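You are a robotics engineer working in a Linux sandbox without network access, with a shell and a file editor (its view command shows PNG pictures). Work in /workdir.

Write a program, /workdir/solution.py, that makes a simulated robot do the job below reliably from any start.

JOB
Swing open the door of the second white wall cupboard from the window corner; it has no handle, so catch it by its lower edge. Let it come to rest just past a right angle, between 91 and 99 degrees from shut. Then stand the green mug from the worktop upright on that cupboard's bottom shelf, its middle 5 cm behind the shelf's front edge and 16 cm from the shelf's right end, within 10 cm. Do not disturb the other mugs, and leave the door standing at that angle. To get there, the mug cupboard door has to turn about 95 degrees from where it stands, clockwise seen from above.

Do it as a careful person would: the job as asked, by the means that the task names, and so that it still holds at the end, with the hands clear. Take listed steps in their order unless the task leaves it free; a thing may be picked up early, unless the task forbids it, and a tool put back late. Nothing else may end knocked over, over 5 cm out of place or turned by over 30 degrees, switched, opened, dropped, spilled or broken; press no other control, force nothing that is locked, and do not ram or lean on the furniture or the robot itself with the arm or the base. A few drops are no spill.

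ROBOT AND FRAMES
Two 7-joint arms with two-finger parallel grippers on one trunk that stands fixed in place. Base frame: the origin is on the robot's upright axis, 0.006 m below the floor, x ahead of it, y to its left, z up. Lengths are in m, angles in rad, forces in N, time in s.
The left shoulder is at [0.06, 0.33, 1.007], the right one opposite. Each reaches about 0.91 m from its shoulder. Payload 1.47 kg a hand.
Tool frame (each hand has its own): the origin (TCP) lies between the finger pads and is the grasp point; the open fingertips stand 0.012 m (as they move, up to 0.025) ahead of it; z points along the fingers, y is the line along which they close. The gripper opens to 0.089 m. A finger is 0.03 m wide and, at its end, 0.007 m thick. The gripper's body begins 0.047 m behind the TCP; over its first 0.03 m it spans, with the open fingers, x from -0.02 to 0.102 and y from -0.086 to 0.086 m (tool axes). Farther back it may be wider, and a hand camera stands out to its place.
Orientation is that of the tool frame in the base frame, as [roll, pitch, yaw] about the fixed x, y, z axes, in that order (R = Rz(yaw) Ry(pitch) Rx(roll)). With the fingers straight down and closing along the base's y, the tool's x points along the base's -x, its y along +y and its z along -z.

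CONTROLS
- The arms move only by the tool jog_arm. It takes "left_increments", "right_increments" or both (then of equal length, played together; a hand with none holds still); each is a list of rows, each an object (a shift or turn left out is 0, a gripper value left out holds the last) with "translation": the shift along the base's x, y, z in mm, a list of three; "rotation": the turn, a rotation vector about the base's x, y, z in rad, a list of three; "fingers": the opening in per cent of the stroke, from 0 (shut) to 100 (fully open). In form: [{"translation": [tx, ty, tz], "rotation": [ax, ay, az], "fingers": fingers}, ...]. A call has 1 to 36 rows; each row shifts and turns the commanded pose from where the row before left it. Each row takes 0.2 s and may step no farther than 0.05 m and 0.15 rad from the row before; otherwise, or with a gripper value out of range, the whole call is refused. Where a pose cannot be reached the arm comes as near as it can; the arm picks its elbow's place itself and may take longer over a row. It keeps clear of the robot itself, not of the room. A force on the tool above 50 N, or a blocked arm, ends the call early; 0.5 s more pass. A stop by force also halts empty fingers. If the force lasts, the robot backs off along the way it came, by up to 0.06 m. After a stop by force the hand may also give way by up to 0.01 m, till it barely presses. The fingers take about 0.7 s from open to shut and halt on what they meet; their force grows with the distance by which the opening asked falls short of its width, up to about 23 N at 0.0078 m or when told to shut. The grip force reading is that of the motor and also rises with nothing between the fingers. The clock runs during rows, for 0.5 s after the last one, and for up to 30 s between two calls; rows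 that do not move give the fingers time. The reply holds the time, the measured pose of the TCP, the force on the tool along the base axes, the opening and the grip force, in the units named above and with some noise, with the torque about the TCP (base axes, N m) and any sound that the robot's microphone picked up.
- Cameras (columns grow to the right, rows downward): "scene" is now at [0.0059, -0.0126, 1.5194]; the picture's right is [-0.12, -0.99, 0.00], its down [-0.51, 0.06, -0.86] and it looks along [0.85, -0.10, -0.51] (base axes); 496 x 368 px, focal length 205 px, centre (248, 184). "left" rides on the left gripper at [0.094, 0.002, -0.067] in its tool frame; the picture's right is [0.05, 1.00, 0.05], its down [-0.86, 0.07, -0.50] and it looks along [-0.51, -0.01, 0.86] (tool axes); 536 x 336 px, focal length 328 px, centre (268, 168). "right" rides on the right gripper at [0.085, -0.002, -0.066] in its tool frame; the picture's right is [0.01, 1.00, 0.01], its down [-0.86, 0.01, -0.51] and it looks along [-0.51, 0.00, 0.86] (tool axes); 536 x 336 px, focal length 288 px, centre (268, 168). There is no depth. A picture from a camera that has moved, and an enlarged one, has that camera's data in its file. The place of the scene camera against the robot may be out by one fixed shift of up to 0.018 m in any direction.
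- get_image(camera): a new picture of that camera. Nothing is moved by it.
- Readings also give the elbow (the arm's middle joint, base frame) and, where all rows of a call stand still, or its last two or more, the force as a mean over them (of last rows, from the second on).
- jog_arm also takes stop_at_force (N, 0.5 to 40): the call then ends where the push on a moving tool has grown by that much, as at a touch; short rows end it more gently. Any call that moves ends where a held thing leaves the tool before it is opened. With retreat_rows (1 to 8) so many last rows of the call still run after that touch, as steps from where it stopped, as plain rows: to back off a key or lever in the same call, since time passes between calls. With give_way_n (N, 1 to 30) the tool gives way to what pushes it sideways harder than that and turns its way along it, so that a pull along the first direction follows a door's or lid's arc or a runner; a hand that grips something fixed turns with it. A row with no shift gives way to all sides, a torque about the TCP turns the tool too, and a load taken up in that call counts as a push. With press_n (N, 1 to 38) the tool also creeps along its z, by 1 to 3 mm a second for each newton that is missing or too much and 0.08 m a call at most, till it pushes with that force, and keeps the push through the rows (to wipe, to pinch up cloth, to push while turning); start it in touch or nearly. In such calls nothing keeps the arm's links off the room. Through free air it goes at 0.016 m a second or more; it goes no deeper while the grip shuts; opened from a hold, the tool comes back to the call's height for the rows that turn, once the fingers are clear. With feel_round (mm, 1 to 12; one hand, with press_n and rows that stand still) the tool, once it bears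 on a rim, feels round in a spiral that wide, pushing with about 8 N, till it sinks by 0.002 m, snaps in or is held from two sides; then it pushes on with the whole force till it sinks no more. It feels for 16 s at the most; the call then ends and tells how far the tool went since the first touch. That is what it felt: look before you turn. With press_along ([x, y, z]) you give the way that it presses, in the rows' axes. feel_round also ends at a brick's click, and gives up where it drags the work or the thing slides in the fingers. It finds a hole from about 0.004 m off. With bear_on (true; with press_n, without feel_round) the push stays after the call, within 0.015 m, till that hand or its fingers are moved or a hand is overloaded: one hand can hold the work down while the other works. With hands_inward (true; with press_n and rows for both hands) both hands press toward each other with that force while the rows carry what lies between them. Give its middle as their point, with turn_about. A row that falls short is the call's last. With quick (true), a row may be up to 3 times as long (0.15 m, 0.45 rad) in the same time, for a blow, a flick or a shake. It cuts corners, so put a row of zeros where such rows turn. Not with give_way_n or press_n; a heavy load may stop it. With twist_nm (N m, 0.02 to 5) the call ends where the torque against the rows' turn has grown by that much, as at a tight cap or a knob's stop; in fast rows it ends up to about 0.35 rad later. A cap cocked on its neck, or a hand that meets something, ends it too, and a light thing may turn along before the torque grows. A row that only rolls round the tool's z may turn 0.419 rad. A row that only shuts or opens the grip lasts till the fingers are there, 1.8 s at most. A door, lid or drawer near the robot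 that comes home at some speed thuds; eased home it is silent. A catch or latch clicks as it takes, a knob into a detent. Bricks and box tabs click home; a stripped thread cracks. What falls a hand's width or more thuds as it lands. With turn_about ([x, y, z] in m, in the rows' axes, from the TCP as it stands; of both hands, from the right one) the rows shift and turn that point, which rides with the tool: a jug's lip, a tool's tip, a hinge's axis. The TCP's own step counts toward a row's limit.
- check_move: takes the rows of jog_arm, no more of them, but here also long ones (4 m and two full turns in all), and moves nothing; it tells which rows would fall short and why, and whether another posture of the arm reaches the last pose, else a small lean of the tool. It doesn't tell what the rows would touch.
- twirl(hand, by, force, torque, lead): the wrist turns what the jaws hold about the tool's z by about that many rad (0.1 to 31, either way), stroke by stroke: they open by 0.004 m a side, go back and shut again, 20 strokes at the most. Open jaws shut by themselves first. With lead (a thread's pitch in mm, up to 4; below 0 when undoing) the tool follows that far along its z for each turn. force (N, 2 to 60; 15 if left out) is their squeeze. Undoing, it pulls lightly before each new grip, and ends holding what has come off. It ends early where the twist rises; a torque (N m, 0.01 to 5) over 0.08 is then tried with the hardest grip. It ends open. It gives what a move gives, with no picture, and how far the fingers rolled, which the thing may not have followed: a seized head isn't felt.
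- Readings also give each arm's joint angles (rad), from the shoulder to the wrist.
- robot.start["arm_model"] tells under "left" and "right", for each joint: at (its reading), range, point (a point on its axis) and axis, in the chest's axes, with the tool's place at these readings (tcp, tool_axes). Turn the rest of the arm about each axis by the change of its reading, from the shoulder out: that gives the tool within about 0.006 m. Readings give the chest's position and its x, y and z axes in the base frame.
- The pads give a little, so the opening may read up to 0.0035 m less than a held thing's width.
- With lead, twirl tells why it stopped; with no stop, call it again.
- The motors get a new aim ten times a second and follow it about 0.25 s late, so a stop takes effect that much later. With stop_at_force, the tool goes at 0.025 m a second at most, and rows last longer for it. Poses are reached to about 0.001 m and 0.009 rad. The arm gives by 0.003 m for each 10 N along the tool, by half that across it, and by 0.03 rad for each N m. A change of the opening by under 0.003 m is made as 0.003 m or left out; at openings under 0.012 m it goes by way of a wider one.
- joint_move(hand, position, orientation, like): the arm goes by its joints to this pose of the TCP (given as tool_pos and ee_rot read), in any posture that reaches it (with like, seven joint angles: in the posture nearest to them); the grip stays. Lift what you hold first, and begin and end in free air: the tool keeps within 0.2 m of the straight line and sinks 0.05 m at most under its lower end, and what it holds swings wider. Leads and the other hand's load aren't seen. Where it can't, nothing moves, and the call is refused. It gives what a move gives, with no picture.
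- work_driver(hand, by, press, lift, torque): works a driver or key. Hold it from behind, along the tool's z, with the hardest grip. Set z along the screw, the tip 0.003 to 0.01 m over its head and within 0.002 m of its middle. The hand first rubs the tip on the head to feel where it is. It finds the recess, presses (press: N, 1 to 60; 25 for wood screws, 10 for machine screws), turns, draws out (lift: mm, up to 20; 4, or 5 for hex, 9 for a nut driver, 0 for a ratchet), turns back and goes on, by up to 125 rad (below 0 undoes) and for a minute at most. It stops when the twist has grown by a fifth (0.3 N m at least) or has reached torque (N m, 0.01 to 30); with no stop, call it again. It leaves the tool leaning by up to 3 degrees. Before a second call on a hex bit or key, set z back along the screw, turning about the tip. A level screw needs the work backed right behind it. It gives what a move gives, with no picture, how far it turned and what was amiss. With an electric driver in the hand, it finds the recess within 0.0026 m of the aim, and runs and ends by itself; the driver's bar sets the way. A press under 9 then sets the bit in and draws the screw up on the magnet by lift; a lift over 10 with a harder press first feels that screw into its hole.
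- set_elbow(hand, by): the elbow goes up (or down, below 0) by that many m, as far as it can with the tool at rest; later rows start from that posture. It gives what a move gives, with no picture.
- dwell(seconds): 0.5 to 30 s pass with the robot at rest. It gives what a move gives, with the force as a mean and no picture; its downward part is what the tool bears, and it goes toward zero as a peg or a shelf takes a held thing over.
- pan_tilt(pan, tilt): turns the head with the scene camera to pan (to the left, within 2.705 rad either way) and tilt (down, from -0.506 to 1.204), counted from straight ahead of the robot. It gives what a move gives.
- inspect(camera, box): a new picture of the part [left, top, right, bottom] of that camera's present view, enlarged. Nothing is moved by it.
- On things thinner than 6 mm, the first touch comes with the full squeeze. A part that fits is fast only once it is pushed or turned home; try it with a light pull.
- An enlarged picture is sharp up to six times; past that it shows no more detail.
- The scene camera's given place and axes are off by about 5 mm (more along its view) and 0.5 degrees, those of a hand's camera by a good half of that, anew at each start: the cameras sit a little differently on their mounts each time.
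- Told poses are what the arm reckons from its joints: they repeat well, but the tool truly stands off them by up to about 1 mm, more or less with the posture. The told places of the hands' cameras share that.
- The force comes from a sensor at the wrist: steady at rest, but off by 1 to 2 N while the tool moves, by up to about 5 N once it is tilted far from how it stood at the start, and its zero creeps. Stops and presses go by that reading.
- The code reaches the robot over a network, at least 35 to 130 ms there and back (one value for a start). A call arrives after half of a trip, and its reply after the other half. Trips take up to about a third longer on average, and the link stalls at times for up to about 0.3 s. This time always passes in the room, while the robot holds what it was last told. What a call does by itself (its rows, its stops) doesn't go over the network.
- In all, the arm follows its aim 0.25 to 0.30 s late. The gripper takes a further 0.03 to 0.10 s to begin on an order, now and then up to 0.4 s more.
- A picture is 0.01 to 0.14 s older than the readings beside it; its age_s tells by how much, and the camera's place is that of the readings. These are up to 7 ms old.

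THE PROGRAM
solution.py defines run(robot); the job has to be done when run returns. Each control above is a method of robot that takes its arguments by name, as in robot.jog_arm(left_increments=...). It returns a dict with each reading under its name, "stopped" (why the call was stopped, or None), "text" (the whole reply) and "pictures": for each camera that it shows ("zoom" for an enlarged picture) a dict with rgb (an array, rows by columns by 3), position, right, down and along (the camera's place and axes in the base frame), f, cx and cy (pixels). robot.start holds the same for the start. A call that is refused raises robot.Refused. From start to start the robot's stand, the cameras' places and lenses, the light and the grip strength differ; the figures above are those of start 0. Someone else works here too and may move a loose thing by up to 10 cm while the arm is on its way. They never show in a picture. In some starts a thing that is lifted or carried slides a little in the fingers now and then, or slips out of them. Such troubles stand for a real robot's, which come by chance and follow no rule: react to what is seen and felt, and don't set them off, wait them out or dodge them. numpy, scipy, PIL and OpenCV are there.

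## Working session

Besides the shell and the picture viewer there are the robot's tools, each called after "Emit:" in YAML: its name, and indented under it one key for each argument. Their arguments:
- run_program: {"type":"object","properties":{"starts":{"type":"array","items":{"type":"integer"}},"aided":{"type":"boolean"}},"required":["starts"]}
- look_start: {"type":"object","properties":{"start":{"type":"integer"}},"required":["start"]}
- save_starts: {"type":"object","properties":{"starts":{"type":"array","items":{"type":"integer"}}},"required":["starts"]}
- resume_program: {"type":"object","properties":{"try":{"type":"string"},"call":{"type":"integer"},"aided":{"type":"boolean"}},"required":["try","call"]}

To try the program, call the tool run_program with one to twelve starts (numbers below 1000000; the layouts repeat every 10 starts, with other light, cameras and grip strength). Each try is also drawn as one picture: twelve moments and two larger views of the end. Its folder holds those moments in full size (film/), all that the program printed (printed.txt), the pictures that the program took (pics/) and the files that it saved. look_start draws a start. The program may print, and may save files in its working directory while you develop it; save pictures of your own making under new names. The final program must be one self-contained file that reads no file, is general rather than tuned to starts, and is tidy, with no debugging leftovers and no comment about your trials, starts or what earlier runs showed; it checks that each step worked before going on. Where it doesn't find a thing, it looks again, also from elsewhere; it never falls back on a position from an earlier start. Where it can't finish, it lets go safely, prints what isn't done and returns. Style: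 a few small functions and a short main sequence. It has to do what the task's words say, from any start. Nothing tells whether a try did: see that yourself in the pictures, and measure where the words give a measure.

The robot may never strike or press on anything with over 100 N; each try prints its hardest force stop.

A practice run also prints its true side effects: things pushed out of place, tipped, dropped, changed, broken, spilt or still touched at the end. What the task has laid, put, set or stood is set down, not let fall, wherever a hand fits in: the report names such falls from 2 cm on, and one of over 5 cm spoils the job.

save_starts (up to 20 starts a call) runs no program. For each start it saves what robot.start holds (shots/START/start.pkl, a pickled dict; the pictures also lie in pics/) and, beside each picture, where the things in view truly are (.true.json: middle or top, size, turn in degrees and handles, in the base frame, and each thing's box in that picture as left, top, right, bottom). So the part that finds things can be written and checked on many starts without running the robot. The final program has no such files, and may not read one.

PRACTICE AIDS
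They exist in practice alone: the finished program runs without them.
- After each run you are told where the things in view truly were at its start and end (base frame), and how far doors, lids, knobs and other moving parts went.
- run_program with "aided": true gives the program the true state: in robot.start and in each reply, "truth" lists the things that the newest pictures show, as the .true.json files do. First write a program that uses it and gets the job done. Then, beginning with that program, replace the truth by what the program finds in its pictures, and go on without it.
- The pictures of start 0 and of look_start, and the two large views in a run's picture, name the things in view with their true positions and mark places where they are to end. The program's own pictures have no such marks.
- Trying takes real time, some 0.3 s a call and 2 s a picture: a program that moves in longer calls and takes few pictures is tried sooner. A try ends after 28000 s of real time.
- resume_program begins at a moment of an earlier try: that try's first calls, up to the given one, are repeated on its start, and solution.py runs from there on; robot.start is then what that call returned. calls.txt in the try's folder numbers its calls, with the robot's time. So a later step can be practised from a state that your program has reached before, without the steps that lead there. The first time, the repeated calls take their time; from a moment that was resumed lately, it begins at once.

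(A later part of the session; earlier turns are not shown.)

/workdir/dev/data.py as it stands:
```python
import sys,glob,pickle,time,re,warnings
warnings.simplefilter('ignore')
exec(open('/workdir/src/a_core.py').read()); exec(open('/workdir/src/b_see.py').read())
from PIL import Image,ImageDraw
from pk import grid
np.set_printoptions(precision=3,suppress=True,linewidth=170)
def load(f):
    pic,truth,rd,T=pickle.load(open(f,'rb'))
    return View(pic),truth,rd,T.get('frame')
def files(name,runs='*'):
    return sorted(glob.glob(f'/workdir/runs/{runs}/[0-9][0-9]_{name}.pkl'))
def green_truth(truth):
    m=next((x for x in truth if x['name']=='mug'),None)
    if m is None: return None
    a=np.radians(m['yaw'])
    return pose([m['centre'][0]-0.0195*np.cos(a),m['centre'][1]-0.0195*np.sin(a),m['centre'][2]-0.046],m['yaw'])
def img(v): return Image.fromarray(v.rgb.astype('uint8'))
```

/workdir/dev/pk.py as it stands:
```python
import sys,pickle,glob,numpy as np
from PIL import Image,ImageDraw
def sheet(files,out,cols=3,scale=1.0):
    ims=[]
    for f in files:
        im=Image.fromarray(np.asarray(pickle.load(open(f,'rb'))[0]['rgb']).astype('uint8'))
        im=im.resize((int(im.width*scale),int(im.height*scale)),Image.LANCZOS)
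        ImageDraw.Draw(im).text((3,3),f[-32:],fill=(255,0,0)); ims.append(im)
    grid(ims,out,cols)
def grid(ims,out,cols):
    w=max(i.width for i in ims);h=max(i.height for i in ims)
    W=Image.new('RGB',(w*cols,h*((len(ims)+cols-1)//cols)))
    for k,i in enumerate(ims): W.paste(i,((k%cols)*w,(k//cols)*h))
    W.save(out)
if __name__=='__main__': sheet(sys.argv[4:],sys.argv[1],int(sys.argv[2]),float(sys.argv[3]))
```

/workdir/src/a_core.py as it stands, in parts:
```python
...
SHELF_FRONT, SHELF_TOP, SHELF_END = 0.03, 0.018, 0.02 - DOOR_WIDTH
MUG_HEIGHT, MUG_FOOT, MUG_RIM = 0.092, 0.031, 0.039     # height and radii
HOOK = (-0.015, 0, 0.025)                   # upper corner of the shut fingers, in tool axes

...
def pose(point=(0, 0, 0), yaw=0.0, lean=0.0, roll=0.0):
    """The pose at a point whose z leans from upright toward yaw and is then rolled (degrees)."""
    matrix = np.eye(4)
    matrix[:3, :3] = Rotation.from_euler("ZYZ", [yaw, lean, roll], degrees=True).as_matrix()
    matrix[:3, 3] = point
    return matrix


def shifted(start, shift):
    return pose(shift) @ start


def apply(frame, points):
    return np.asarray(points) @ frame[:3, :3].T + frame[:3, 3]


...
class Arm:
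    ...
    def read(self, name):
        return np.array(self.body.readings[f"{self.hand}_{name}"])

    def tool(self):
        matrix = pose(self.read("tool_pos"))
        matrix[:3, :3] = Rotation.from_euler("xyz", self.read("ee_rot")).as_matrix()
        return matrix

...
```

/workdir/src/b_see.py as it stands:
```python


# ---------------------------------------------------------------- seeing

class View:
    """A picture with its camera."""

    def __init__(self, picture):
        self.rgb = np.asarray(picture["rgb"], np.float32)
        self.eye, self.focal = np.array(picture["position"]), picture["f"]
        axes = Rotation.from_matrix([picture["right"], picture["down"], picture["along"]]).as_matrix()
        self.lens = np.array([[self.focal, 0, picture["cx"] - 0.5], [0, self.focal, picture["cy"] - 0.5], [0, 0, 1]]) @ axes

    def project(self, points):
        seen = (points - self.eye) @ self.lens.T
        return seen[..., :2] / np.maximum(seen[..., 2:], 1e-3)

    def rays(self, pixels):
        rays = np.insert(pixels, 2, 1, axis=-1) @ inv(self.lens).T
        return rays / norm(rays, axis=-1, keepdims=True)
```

View /tmp/m.png

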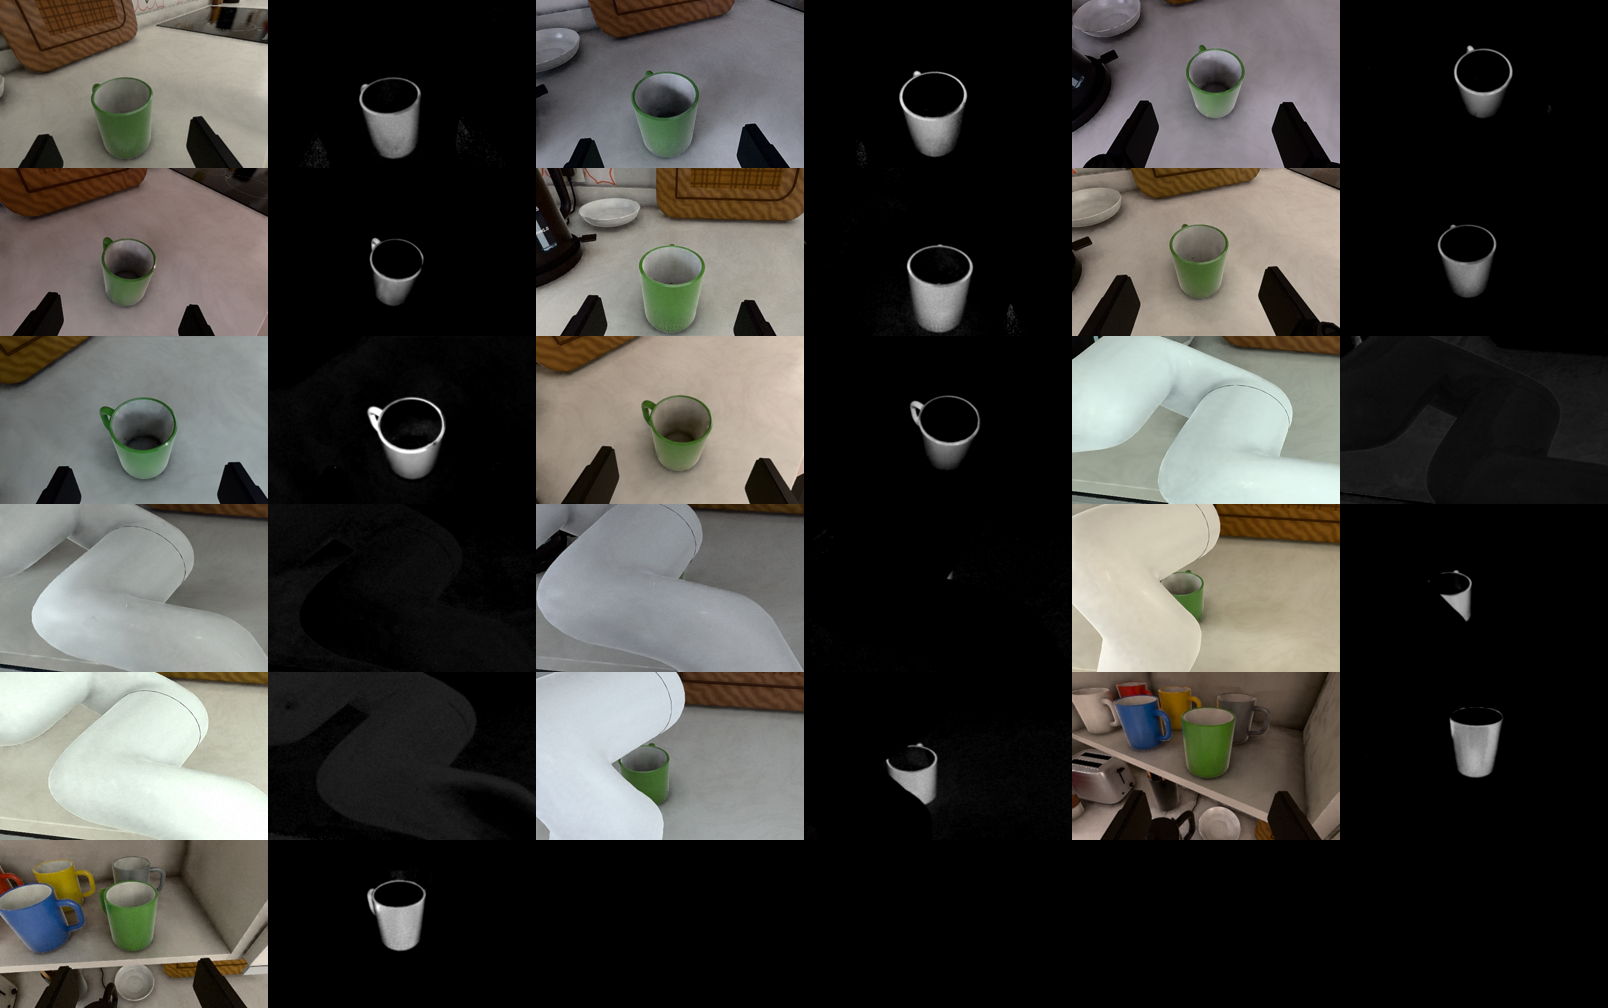

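```bash
cd /workdir; cat >> src/b_see.py <<'E'


def green_share(view):
    """How green each pixel is, from 0 to 1, with the light's colour taken out; and where it is too dark to tell."""
    rgb = cv2.GaussianBlur(view.rgb, (0, 0), 0.8)
    white = np.median(rgb[rgb.min(-1) > np.median(rgb.min(-1))], axis=0)
    red, green, blue = np.moveaxis(rgb / white, -1, 0)
    share = np.clip(((green - np.maximum(red, blue)) / (green + 0.15) - 0.03) / 0.08, 0, 1)
    dark = cv2.dilate((green < 0.2).astype(np.uint8), np.ones((5, 5))) > 0
    return np.where(dark, 0, share).astype(np.float32), dark


def draw_mug(view, mug, corner, scale, shape):
    """Where a mug at this pose shows green, in a scaled cut-out of the picture."""
    def pixels(points):
        return np.clip(16 * ((view.project(apply(mug, points)) - corner) * scale), -1e5, 1e5).astype(np.int32)

    eye = apply(inv(mug), view.eye)
    canvas = np.zeros(2 * np.array(shape), np.uint8)
    scale = 2 * scale
    rings = [RING * radius + [0, 0, height] for radius, height in MUG_OUTLINE]
    cv2.polylines(canvas, [pixels(MUG_HANDLE)], False, 255, int(0.01 * scale * view.focal / norm(eye)) + 1, shift=4)
    cv2.fillConvexPoly(canvas, cv2.convexHull(pixels(np.vstack(rings))), 255, shift=4)
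    if eye[2] > MUG_HEIGHT:
        cv2.fillConvexPoly(canvas, pixels(RING * MUG_MOUTH + [0, 0, MUG_HEIGHT]), 0, shift=4)
    return cv2.GaussianBlur(canvas.astype(np.float32) / 255, (0, 0), 2)[::2, ::2]


def fit_mug(view, near, reach, guesses=None):
    """The pose of the green mug within reach of a point, or None. Without guesses, it may rest in any way."""
    share, dark = green_share(view)
    count, labels, boxes, middles = cv2.connectedComponentsWithStats(cv2.dilate((share > 0.5).astype(np.uint8), np.ones((5, 5))))
    rays = view.rays(middles)
    close = norm(np.cross(rays, near - view.eye), axis=1) < reach
    areas = boxes[:, 4] * close * (np.arange(count) > 0)
    if areas.max() < 0.1 * (MUG_HEIGHT * view.focal / norm(near - view.eye)) ** 2:
        return None
    left, top, wide, high, _ = boxes[areas.argmax()]
    scale = 80 / max(wide, high)
    corner, shape = np.array([left, top]) - 20 / scale, (int(high * scale) + 40, int(wide * scale) + 40)
    cut = np.hstack([scale * np.eye(2), -scale * corner[:, None]])
    seen = cv2.GaussianBlur(cv2.warpAffine(share, cut, shape[::-1]), (0, 0), 1)
    known = cv2.warpAffine(1 - dark.astype(np.float32), cut, shape[::-1]) > 0.99

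    def moved(mug, change):
        turn = pose(change[:3] / 1000)
        turn[:3, :3] = Rotation.from_rotvec(change[3:] / 50).as_matrix()
        return mug @ pose(MUG_MIDDLE) @ turn @ pose(-MUG_MIDDLE)

    def misfit(mug):
        return (draw_mug(view, mug, corner, scale, shape) - seen)[known]

    def laid_over(mug):
        middle = view.eye + rays[areas.argmax()] * norm(near - view.eye)
        for _ in range(3):
            mug = shifted(mug, middle - apply(mug, MUG_MIDDLE))
            drawn, real = (cv2.moments(image * known) for image in (draw_mug(view, mug, corner, scale, shape), seen))
            gap = np.array([real[key] / real["m00"] - drawn[key] / (drawn["m00"] + 1) for key in ("m10", "m01")])
            depth = norm(middle - view.eye) * np.sqrt((drawn["m00"] + 1) / real["m00"])
            middle = view.eye + depth * view.rays(view.project(middle) + gap / scale)
        return shifted(mug, middle - apply(mug, MUG_MIDDLE))

    def refined(mug):
        steps = np.vstack([np.eye(6), -np.eye(6)])
        def slopes(change):
            sides = np.array([misfit(moved(mug, change + step)) for step in steps])
            return (sides[:6] - sides[6:]).T / 2
        return moved(mug, least_squares(lambda change: misfit(moved(mug, change)), np.zeros(6), slopes,
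                                        x_scale=3, ftol=1e-3, max_nfev=20).x)

    if guesses is None:
        guesses = sorted((laid_over(pose(yaw=yaw) @ rest) for yaw, rest in product(range(0, 360, 15), RESTS)),
                         key=lambda mug: norm(misfit(mug)))[:6]
    best = min(map(refined, guesses), key=lambda mug: norm(misfit(mug)))
    fit_mug.score = (misfit(best) ** 2).sum() / (seen[known] ** 2).sum()
    fit_mug.dbg = (seen, draw_mug(view, best, corner, scale, shape), known)
    return best
E
python - <<'E'
s=open('/workdir/src/a_core.py').read()
s=s.replace("""MUG_HEIGHT, MUG_FOOT, MUG_RIM = 0.092, 0.031, 0.039     # height and radii
""","""MUG_HEIGHT, MUG_MOUTH = 0.092, 0.035
MUG_MIDDLE = np.array([0, 0, MUG_HEIGHT / 2])
MUG_OUTLINE = ((0.031, 0), (0.035, 0.008), (0.039, MUG_HEIGHT))     # radius, height
MUG_HANDLE = np.array([(0.036, 0, 0.076), (0.062, 0, 0.076), (0.073, 0, 0.066),
                       (0.073, 0, 0.042), (0.06, 0, 0.028), (0.034, 0, 0.024)])
RING = np.array([(np.cos(angle), np.sin(angle), 0) for angle in np.radians(range(0, 360, 10))])
""")
s=s.replace('''def shifted(''','''RESTS = [pose(), pose(lean=90, roll=62), pose(lean=90, roll=-62)]


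def shifted(''')
open('/workdir/src/a_core.py','w').write(s)
E
cat > dev/t_mug.py <<'E'
from data import *
name=sys.argv[1]; track=len(sys.argv)>2
ims=[];E=[]
for f in files(name):
    v,t,rd,T=load(f); M=green_truth(t)
    if M is None: continue
    t0=time.time()
    m=fit_mug(v,apply(M,MUG_MIDDLE)+[0.02,0.02,0],0.15,[M@pose([0.004,0.003,0.002],8)] if track else None)
    if m is None: print(f,None); continue
    d=apply(m,MUG_MIDDLE)-apply(M,MUG_MIDDLE); tool=Rotation.from_euler('xyz',rd['right_ee_rot']).as_matrix()
    fw=tool[:,2]*[1,1,0]; fw/=norm(fw); e=np.array([d@fw,d@tool[:,1],d[2]])*1000
    rel=inv(M)@m; E.append(np.r_[e,np.degrees([m[:3,2]@fw,m[:3,2]@tool[:,1],np.arctan2(rel[1,0],rel[0,0])])])
    print(f[14:],E[-1].round(1),'score %.3f  %.1fs'%(fit_mug.score,time.time()-t0))
    s,dr,k=fit_mug.dbg; ims.append(Image.fromarray((np.dstack([s,dr,0.3*~k])*255).astype('uint8')).resize((s.shape[1]*3//2,s.shape[0]*3//2)))
print(np.median(E,0),np.std(E,0))
grid(ims,'/tmp/m.png',8)
E
cd dev; python t_mug.py hover
```

```text
012_start0/07_hover.pkl [-10.9   1.    4.3   2.1   0.5  -0.6] score 0.007  0.8s
012_start1/07_hover.pkl [-4.2  2.7  4.9  2.5  0.4 -2.5] score 0.007  0.7s
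013_start2/07_hover.pkl [-1.9 -1.3 -3.4  1.5 -0.5 -1.5] score 0.009  0.6s
013_start4/07_hover.pkl [-2.7 -5.4  2.2  2.4  0.4 -2.5] score 0.015  0.8s
013_start4/08_hover.pkl [-1.3 -3.4  1.8  1.9 -0.7 -1.6] score 0.021  0.9s
013_start6/07_hover.pkl [ 0.8 -1.7 -1.1  2.1 -0.  -0.8] score 0.005  0.7s
013_start7/07_hover.pkl [-5.3  1.4 -0.8  1.4 -0.7 -1.5] score 0.020  0.7s
013_start8/07_hover.pkl [-5.5 20.7  3.8  1.8  0.  -2.2] score 0.009  0.8s
013_start8/08_hover.pkl [-8.7  4.2  3.8  2.  -0.2 -0.6] score 0.008  0.7s
013_start8/09_hover.pkl [-8.5  3.2  3.8  2.1 -0.1 -2.2] score 0.008  0.7s
014_start10/06_hover.pkl [-7.1 -2.1  1.4  2.1 -0.5 -1.5] score 0.009  0.6s
014_start11/06_hover.pkl [-7.1  1.3  3.9  2.  -0.1 -1.1] score 0.021  1.1s
014_start13/06_hover.pkl [-7.8 -2.7  4.3  2.2  0.9 -0.3] score 0.012  0.8s
014_start15/06_hover.pkl [ 0.3  0.9 -0.7  1.1 -0.1 -1.7] score 0.022  1.0s
014_start16/06_hover.pkl [-1.2  0.6 -0.2  1.1  1.2 -0.9] score 0.019  0.7s
014_start17/06_hover.pkl [-2.8  0.6  1.2  1.6 -0.1 -1.4] score 0.020  1.0s
014_start17/08_hover.pkl [-3.4  0.6  2.1  2.2  0.2 -1.7] score 0.017  0.6s
014_start19/06_hover.pkl [ 0.  -0.5  0.4  1.4  0.4 -1.4] score 0.019  1.0s
014_start20/06_hover.pkl [-7.3  1.1 -0.4  2.1  0.  -2.4] score 0.006  0.7s
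014_start20/08_hover.pkl [ -7.7   0.1   0.2   2.    0.4 -15.7] score 0.005  0.7s
014_start23/06_hover.pkl [-16.3  -7.    7.8   1.9  -0.4  -0.9] score 0.009  0.7s
014_start23/08_hover.pkl [-5.6  0.6  8.   1.9 -0.4  0. ] score 0.008  0.8s
014_start25/06_hover.pkl [-9.3 -3.9  6.7  1.8  0.5 -1.1] score 0.013  1.0s
014_start29/06_hover.pkl [ 1.6 -2.2 -0.7  1.4  0.1 -1.3] score 0.022  0.9s
014_start32/06_hover.pkl [-1.4  1.5  2.2  1.5  0.  -2. ] score 0.017  1.0s
[-5.253  0.57   2.1    1.948  0.005 -1.458] [4.154 4.883 2.846 0.365 0.469 2.885]
```

View /tmp/m.png

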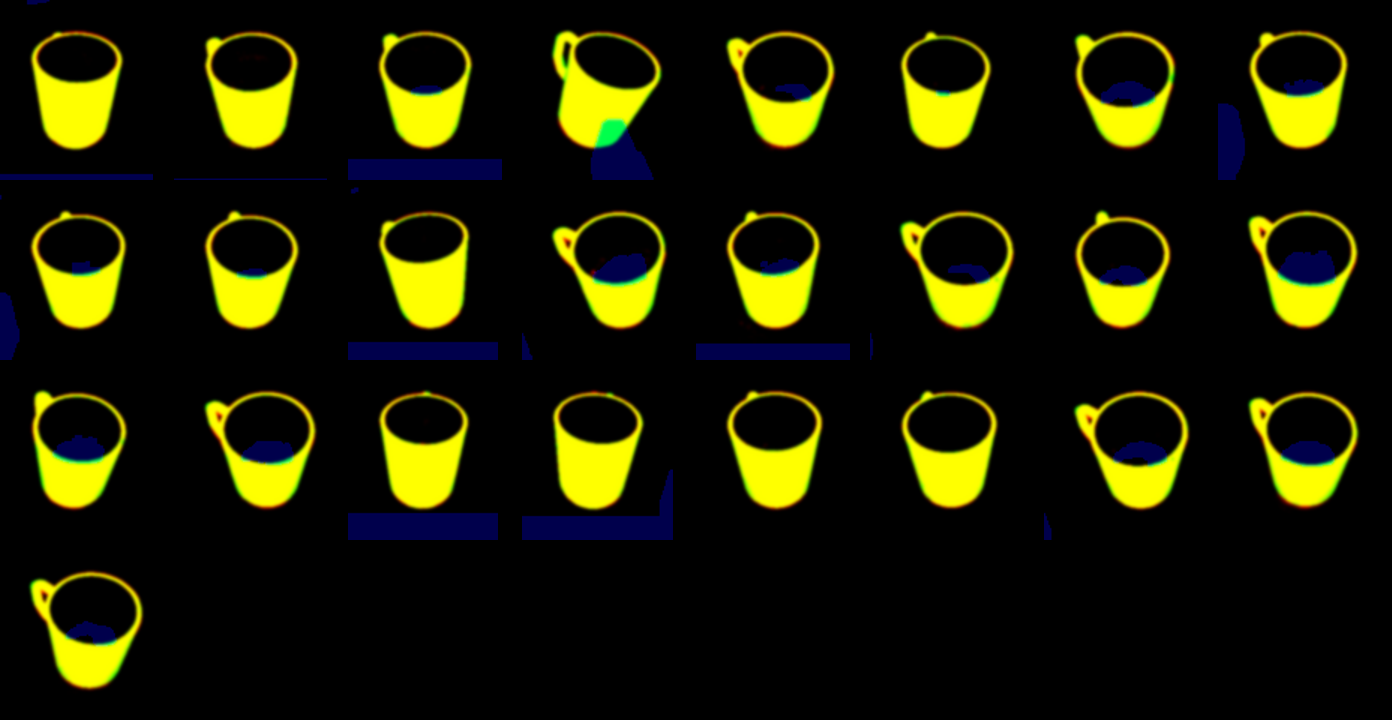

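```bash
cd /workdir; python - <<'E'
s=open('/workdir/src/b_see.py').read()
a=s.index("    share = np.clip(((green"); b=s.index("def draw_mug")
s=s[:a]+'''    excess = ((green - np.maximum(red, blue)) / (green + 0.15)).astype(np.float32)
    share = np.clip(2 * excess / np.maximum(cv2.dilate(excess, np.ones((5, 5))), 0.12) - 0.5, 0, 1)
    dark = cv2.dilate((green < 0.13).astype(np.uint8), np.ones((3, 3))) > 0
    return share * ~dark, dark


'''+s[b:]
open('/workdir/src/b_see.py','w').write(s)
E
cd dev; python t_mug.py hover | tail -26; python t_mug.py near 1 | tail -22;  python t_mug.py round 1 | tail -20
```

```text
012_start0/07_hover.pkl [-10.2   1.1   3.6   1.6   0.3 -20.5] score 0.007  0.6s
012_start1/07_hover.pkl [-4.5  2.8  4.9  2.1  0.1 -2.5] score 0.010  0.7s
013_start2/07_hover.pkl [-2.4 -1.2 -3.3  1.7 -0.8 -1.9] score 0.011  0.5s
013_start4/07_hover.pkl [-2.2 -5.1  1.6  1.7 -0.  -2.4] score 0.028  0.6s
013_start4/08_hover.pkl [-2.4 -3.5  2.7  1.9 -0.8 -3. ] score 0.026  0.7s
013_start6/07_hover.pkl [ 0.9 -1.7 -1.5  1.9 -0.1  0.7] score 0.011  0.7s
013_start7/07_hover.pkl [-6.4  1.6 -0.   1.7 -1.1 -2.2] score 0.032  0.6s
013_start8/07_hover.pkl [-5.5 20.7  3.4  1.5 -0.1 -2.8] score 0.011  0.8s
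013_start8/08_hover.pkl [-8.7  4.3  3.5  1.6 -0.3 -0.3] score 0.010  0.8s
013_start8/09_hover.pkl [-8.6  3.3  3.5  1.8 -0.3 -2.6] score 0.011  0.8s
014_start10/06_hover.pkl [-7.6 -2.   1.6  1.7 -0.7 -2.2] score 0.009  0.7s
014_start11/06_hover.pkl [-7.7  1.3  4.2  1.8 -0.3 -1.5] score 0.031  0.8s
014_start13/06_hover.pkl [-8.2 -2.6  4.4  1.9  0.7 -1.7] score 0.012  0.7s
014_start15/06_hover.pkl [-0.6  0.9 -0.2  1.2 -0.2 -2.1] score 0.024  0.8s
014_start16/06_hover.pkl [-2.1  0.7  0.4  1.3  1.  -1.2] score 0.021  0.7s
014_start17/06_hover.pkl [-3.3  0.6  1.1  1.5 -0.4 -1.9] score 0.025  0.9s
014_start17/08_hover.pkl [-3.8  0.7  2.2  1.6 -0.1 -2.3] score 0.025  0.7s
014_start19/06_hover.pkl [-0.4 -0.4  0.6  1.2  0.2 -1.4] score 0.025  0.7s
014_start20/06_hover.pkl [-7.1  1.1 -0.7  1.8 -0.1 -3.6] score 0.007  0.7s
014_start20/08_hover.pkl [-7.3  0.3 -0.5  1.6  0.2 -0.9] score 0.006  0.6s
014_start23/06_hover.pkl [-16.7  -7.    7.8   1.8  -0.4  -0.5] score 0.010  0.6s
014_start23/08_hover.pkl [-5.9  0.6  8.   1.7 -0.4  0.1] score 0.010  0.5s
014_start25/06_hover.pkl [-9.6 -3.8  6.6  1.6  0.3 -1.3] score 0.020  0.8s
014_start29/06_hover.pkl [ 0.6 -2.2 -0.1  1.7 -0.1 -2.2] score 0.027  0.7s
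014_start32/06_hover.pkl [-2.1  1.4  2.6  1.5 -0.1 -2.5] score 0.022  0.8s
[-5.535  0.627  2.201  1.677 -0.112 -2.074] [3.982 4.874 2.773 0.204 0.443 3.804]
012_start1/08_near.pkl [-3.3  2.3  3.5  1.6  0.3 -2.8] score 0.009  0.2s
013_start2/08_near.pkl [-0.9 -1.4 -5.   0.9 -1.  -0.9] score 0.009  0.3s
013_start4/09_near.pkl [-0.5 -3.5  0.8  0.7 -0.9 -1.5] score 0.026  0.2s
013_start6/08_near.pkl [ 1.6 -1.5 -2.5  1.3 -0.1  4.6] score 0.009  0.2s
013_start7/08_near.pkl [-4.4  1.7 -1.2  0.4 -0.5 -1.5] score 0.033  0.3s
013_start8/10_near.pkl [-7.5  3.3  2.   1.2 -0.2  3.4] score 0.012  0.2s
014_start10/07_near.pkl [-6.8 -2.1  1.   1.5 -0.1  1.5] score 0.008  0.3s
014_start11/07_near.pkl [-5.8  1.3  3.3  0.5 -0.2 -1.3] score 0.042  0.3s
014_start13/07_near.pkl [-6.9 -2.9  3.1  1.1  0.8 -1.4] score 0.055  0.3s
014_start15/07_near.pkl [ 3.8  1.1 -3.1 -1.1 -0.7 -1. ] score 0.062  0.4s
014_start16/07_near.pkl [-0.2  0.6 -1.2  0.2  1.1  2.9] score 0.043  0.2s
014_start17/07_near.pkl [-6.4 -0.2  1.3  1.2 -0.4 -3.2] score 0.013  0.3s
014_start17/09_near.pkl [-1.3  1.1  0.5  0.4  0.  -0.7] score 0.075  0.3s
014_start19/07_near.pkl [ 1.2  0.1 -1.5 -0.1 -0.2 -1. ] score 0.038  0.4s
014_start20/07_near.pkl [-6.1 -3.2 -1.7  1.1  0.   9.2] score 0.006  0.2s
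014_start20/09_near.pkl [-5.9  1.1 -2.4  1.2 -0.2  1.8] score 0.007  0.3s
014_start23/07_near.pkl [-4.9 -0.   6.3  1.  -0.3  3.7] score 0.007  0.3s
014_start23/09_near.pkl [-4.2  0.3  6.3  1.2 -0.1  6.1] score 0.011  0.2s
014_start25/07_near.pkl [-7.5 -3.   4.2  0.1  0.6 -0.5] score 0.050  0.2s
014_start29/07_near.pkl [ 3.3 -2.2 -2.1 -0.5 -0.3 -1.1] score 0.051  0.3s
014_start32/07_near.pkl [ 0.9  2.1  0.5 -0.3 -0.2 -1.5] score 0.056  0.3s
[-4.315  0.217  0.67   0.986 -0.19  -0.828] [3.78  1.947 2.942 0.697 0.483 3.12 ]
012_start0/09_round.pkl [ 6.  -1.1 -5.7 -6.6 -3.7  1.6] score 0.976  0.1s
012_start1/09_round.pkl [ 6.8  2.2 -2.7 -2.8 -5.7  0.1] score 0.870  0.1s
013_start2/09_round.pkl [-0.6 -1.2 -4.8  1.8 -0.9 -0.7] score 0.024  0.1s
013_start4/10_round.pkl [-0.9 -3.6  1.7  1.5 -0.3 -1.2] score 0.015  0.1s
013_start6/09_round.pkl [ 3.4 -1.5 -2.6  0.5 -0.4  0.4] score 0.083  0.1s
013_start7/09_round.pkl [-5.9  2.   0.6  2.6 -0.3 -1.4] score 0.011  0.1s
013_start8/11_round.pkl [  6.9   4.9  -5.6  -8.2 -10.4   9. ] score 0.941  0.1s
014_start10/08_round.pkl [-5.  -1.9  1.2  0.2  0.1 -0.6] score 0.033  0.1s
014_start11/08_round.pkl [-6.6  1.3  4.2  2.9 -0.3 -0.8] score 0.022  0.1s
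014_start13/08_round.pkl [-5.  -2.7  3.3  1.  -0.1 -0.4] score 0.248  0.1s
014_start15/08_round.pkl [-0.1  0.5 -0.6  2.9 -1.3 -2.1] score 0.015  0.1s
014_start16/08_round.pkl [-0.3  1.4 -0.8  0.7  0.4 -0.2] score 0.015  0.1s
014_start17/10_round.pkl [-1.9  1.1  1.1  2.8  0.2 -1. ] score 0.012  0.1s
014_start19/08_round.pkl [ 0.4  0.1 -0.4  0.9 -0.1 -1.1] score 0.012  0.1s
014_start20/10_round.pkl [-3.6  0.6 -1.5  0.4 -0.1  1.5] score 0.016  0.1s
014_start23/10_round.pkl [ 4.2  0.1  2.6 -4.1 -5.3  7.4] score 0.871  0.1s
014_start25/08_round.pkl [-8.5 -2.7  4.7  4.3  1.2 -0.6] score 0.011  0.1s
014_start29/08_round.pkl [ 1.9 -2.2 -0.6  0.7 -0.1 -1.2] score 0.019  0.1s
014_start32/08_round.pkl [-0.8  1.8  2.1  1.7 -0.5 -2. ] score 0.014  0.1s
[-0.626  0.106 -0.437  0.866 -0.308 -0.627] [4.448 2.089 3.    3.21  2.789 2.855]
```

View /tmp/m.png

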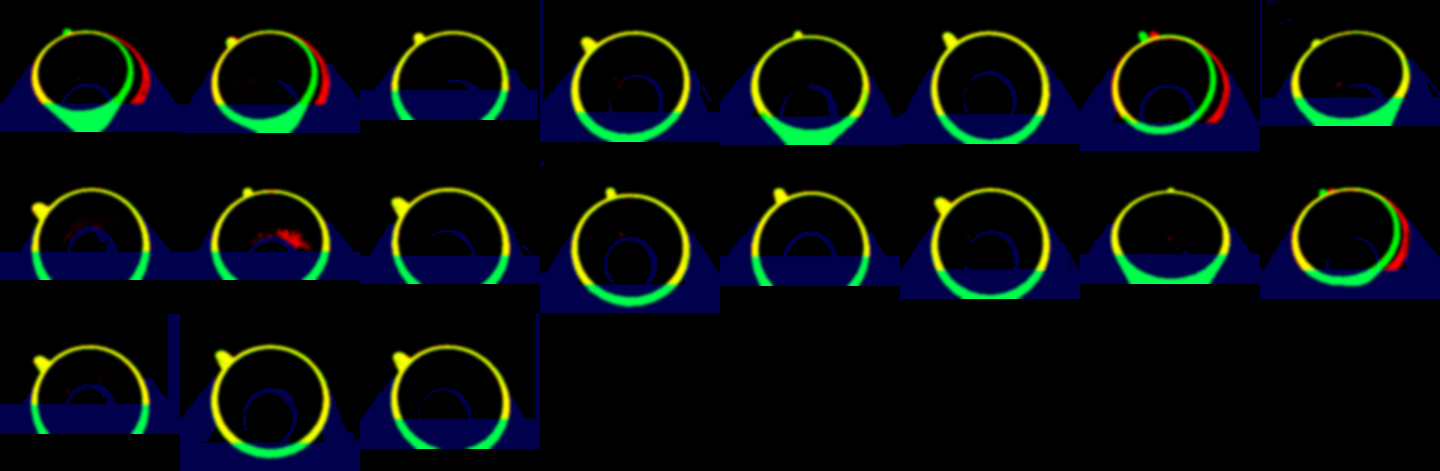

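```bash
cd /workdir; python - <<'E'
s=open('/workdir/src/b_see.py').read()
a=s.index("def draw_mug")
s=s[:a]+'''class MugOutline:
    """A green patch in a picture, cut out and scaled down, to lay poses of the mug over."""

    def __init__(self, view, share, dark, box):
        self.view, self.scale = view, 80 / max(box[2:4])
        self.corner, self.size = box[:2] - 20 / self.scale, (box[2:4] * self.scale).astype(int) + 40
        cut = self.scale * np.column_stack([np.eye(2), -self.corner])
        self.known = cv2.warpAffine(1 - dark.astype(np.float32), cut, self.size) > 0.99
        self.seen = cv2.warpAffine(share, cut, self.size) * self.known

    def drawn(self, mug):
        """Where the mug would show green."""
        def pixels(points):
            places = (self.view.project(apply(mug, points)) - self.corner) * self.scale
            return np.clip(16 * (3 * places + 1), -1e5, 1e5).astype(np.int32)

        eye, canvas = apply(inv(mug), self.view.eye), np.zeros(3 * self.size[::-1], np.uint8)
        thickness = int(min(0.03 * self.scale * self.view.focal / norm(eye), 200)) + 1
        cv2.polylines(canvas, [pixels(MUG_HANDLE)], False, 255, thickness, shift=4)
        body = np.vstack([RING * radius + [0, 0, height] for radius, height in MUG_OUTLINE])
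        cv2.fillConvexPoly(canvas, cv2.convexHull(pixels(body)), 255, shift=4)
        if eye[2] > MUG_HEIGHT:
            cv2.fillConvexPoly(canvas, pixels(RING * MUG_MOUTH + [0, 0, MUG_HEIGHT]), 0, shift=4)
        return cv2.resize(canvas, self.size, interpolation=cv2.INTER_AREA) * self.known / np.float32(255)

    def misfit(self, mug, blur=1):
        return cv2.GaussianBlur(self.drawn(mug) - self.seen, (0, 0), blur)[::2, ::2].ravel()

    def doubt(self, mug):
        """The misfit as a share of all the green."""
        return (self.misfit(mug) ** 2).sum() / (cv2.GaussianBlur(self.seen, (0, 0), 1)[::2, ::2] ** 2).sum()

    def laid_over(self, mug, distance):
        """The mug shifted so that it shows as large as the patch, and at its place."""
        def middle(image):
            moments = cv2.moments(image)
            return np.array([moments["m10"], moments["m01"]]) / (moments["m00"] + 1) / self.scale

        pixel = self.corner + middle(self.seen)
        for _ in range(4):
            mug = shifted(mug, self.view.eye + distance * self.view.rays(pixel) - apply(mug, MUG_MIDDLE))
            drawn = self.drawn(mug)
            pixel = pixel + middle(self.seen) - middle(drawn)
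            distance *= np.sqrt((drawn.sum() + 1) / self.seen.sum())
        return mug

    def fitted(self, mug):
        """The best pose near the given one, found from coarse to fine."""
        def moved(change):
            turn = pose(change[:3] / 1000)
            turn[:3, :3] = Rotation.from_rotvec(change[3:] / 50).as_matrix()
            return mug @ pose(MUG_MIDDLE) @ turn @ pose(-MUG_MIDDLE)

        def misfit(change, blur):
            return self.misfit(moved(change), blur)

        def slopes(change, blur):
            return np.transpose([misfit(change + step, blur) - misfit(change - step, blur) for step in np.eye(6)]) / 2

        for blur in (5, 1):
            mug = moved(least_squares(misfit, np.zeros(6), slopes, x_scale=3, ftol=3e-3, max_nfev=15, args=[blur]).x)
        return mug


def see_mug(view, near, reach, guess=None):
    """The green mug's pose if it shows within reach of a point, else None. With no guess, it may rest in any way."""
    share, dark = green_share(view)
    _, _, boxes, middles = cv2.connectedComponentsWithStats(cv2.dilate((share > 0.5).astype(np.uint8), np.ones((5, 5))))
    distance = norm(near - view.eye)
    areas = boxes[:, 4] * (norm(np.cross(view.rays(middles), near - view.eye), axis=1) < reach)
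    areas[0] = 0
    if areas.max() < 0.05 * (MUG_HEIGHT * view.focal / distance) ** 2:
        return None
    outline = MugOutline(view, share, dark, boxes[areas.argmax()])
    guesses = [guess] if guess is not None else sorted(
        (outline.laid_over(pose(yaw=yaw) @ rest, distance) for yaw, rest in product(range(0, 360, 15), RESTS)),
        key=outline.doubt)[:6]
    mug = min(map(outline.fitted, guesses), key=outline.doubt)
    see_mug.score = outline.doubt(mug)
    see_mug.outline = outline
    return mug
'''
open('/workdir/src/b_see.py','w').write(s)
s=open('/workdir/dev/t_mug.py').read()
s=s.replace("fit_mug(v,apply(M,MUG_MIDDLE)+[0.02,0.02,0],0.15,[M@pose([0.004,0.003,0.002],8)]","see_mug(v,apply(M,MUG_MIDDLE)+[0.02,0.02,0],0.15,M@pose([0.004,0.003,0.002],8)").replace("fit_mug.score","see_mug.score").replace("s,dr,k=fit_mug.dbg;","o=see_mug.outline; s,dr,k=o.seen,o.drawn(m),o.known;")
open('/workdir/dev/t_mug.py','w').write(s)
E
cat > /tmp/t.py <<'E'
import sys; sys.path.insert(0,'/workdir/dev')
from data import *
D=[]
for f in files('hover')[::3]+files('near')[::3]+files('after')[:8:2]:
    v,t,rd,T=load(f); M=green_truth(t)
    if abs(M[2,3]-1.35)<.1 and 'after' not in f: continue
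    m=see_mug(v,apply(M,MUG_MIDDLE),0.15,M)
    if m is None or see_mug.score>0.1: continue
    D.append([see_mug.outline,m,M])
def setp(p):
    global MUG_OUTLINE,MUG_MOUTH,MUG_HANDLE
    MUG_OUTLINE=((p[0],0),(p[1],0.008),(p[2],0.088),(p[3],0.092)); MUG_MOUTH=p[4]
    MUG_HANDLE=np.array([(0.036,0,p[5]),(0.062,0,p[5]),(0.073,0,p[5]-0.01),(0.073,0,p[6]+0.014),(0.06,0,p[6]+0.002),(0.034,0,p[6])])
p=np.array([.031,.035,.039,.038,.035,.076,.026])
for it in range(8):
    def res(q):
        setp(q); return np.concatenate([o.misfit(m) for o,m,M in D])
    J=np.transpose([(res(p+d)-res(p-d))/0.001 for d in np.eye(7)*0.0005]); J[:,2]=0
    p=p-1.5*np.linalg.lstsq(J,res(p),rcond=None)[0]; setp(p)
    for d in D: d[1]=d[0].fitted(d[1])
    print(p*1000,np.mean([o.doubt(m) for o,m,M in D]).round(4),np.median([norm(apply(m,MUG_MIDDLE)-o.view.eye)-norm(apply(M,MUG_MIDDLE)-o.view.eye) for o,m,M in D]).round(4))
E
python /tmp/t.py
```

```text
[31. 35. 39. 38. 35. 76. 26.] 0.0172 -0.0058
[31. 35. 39. 38. 35. 76. 26.] 0.0171 -0.0058
[31. 35. 39. 38. 35. 76. 26.] 0.0171 -0.0057
[31. 35. 39. 38. 35. 76. 26.] 0.0172 -0.0057
[31. 35. 39. 38. 35. 76. 26.] 0.0172 -0.0057
[31. 35. 39. 38. 35. 76. 26.] 0.0171 -0.0058
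[31. 35. 39. 38. 35. 76. 26.] 0.0171 -0.0057
[31. 35. 39. 38. 35. 76. 26.] 0.017 -0.0057
```

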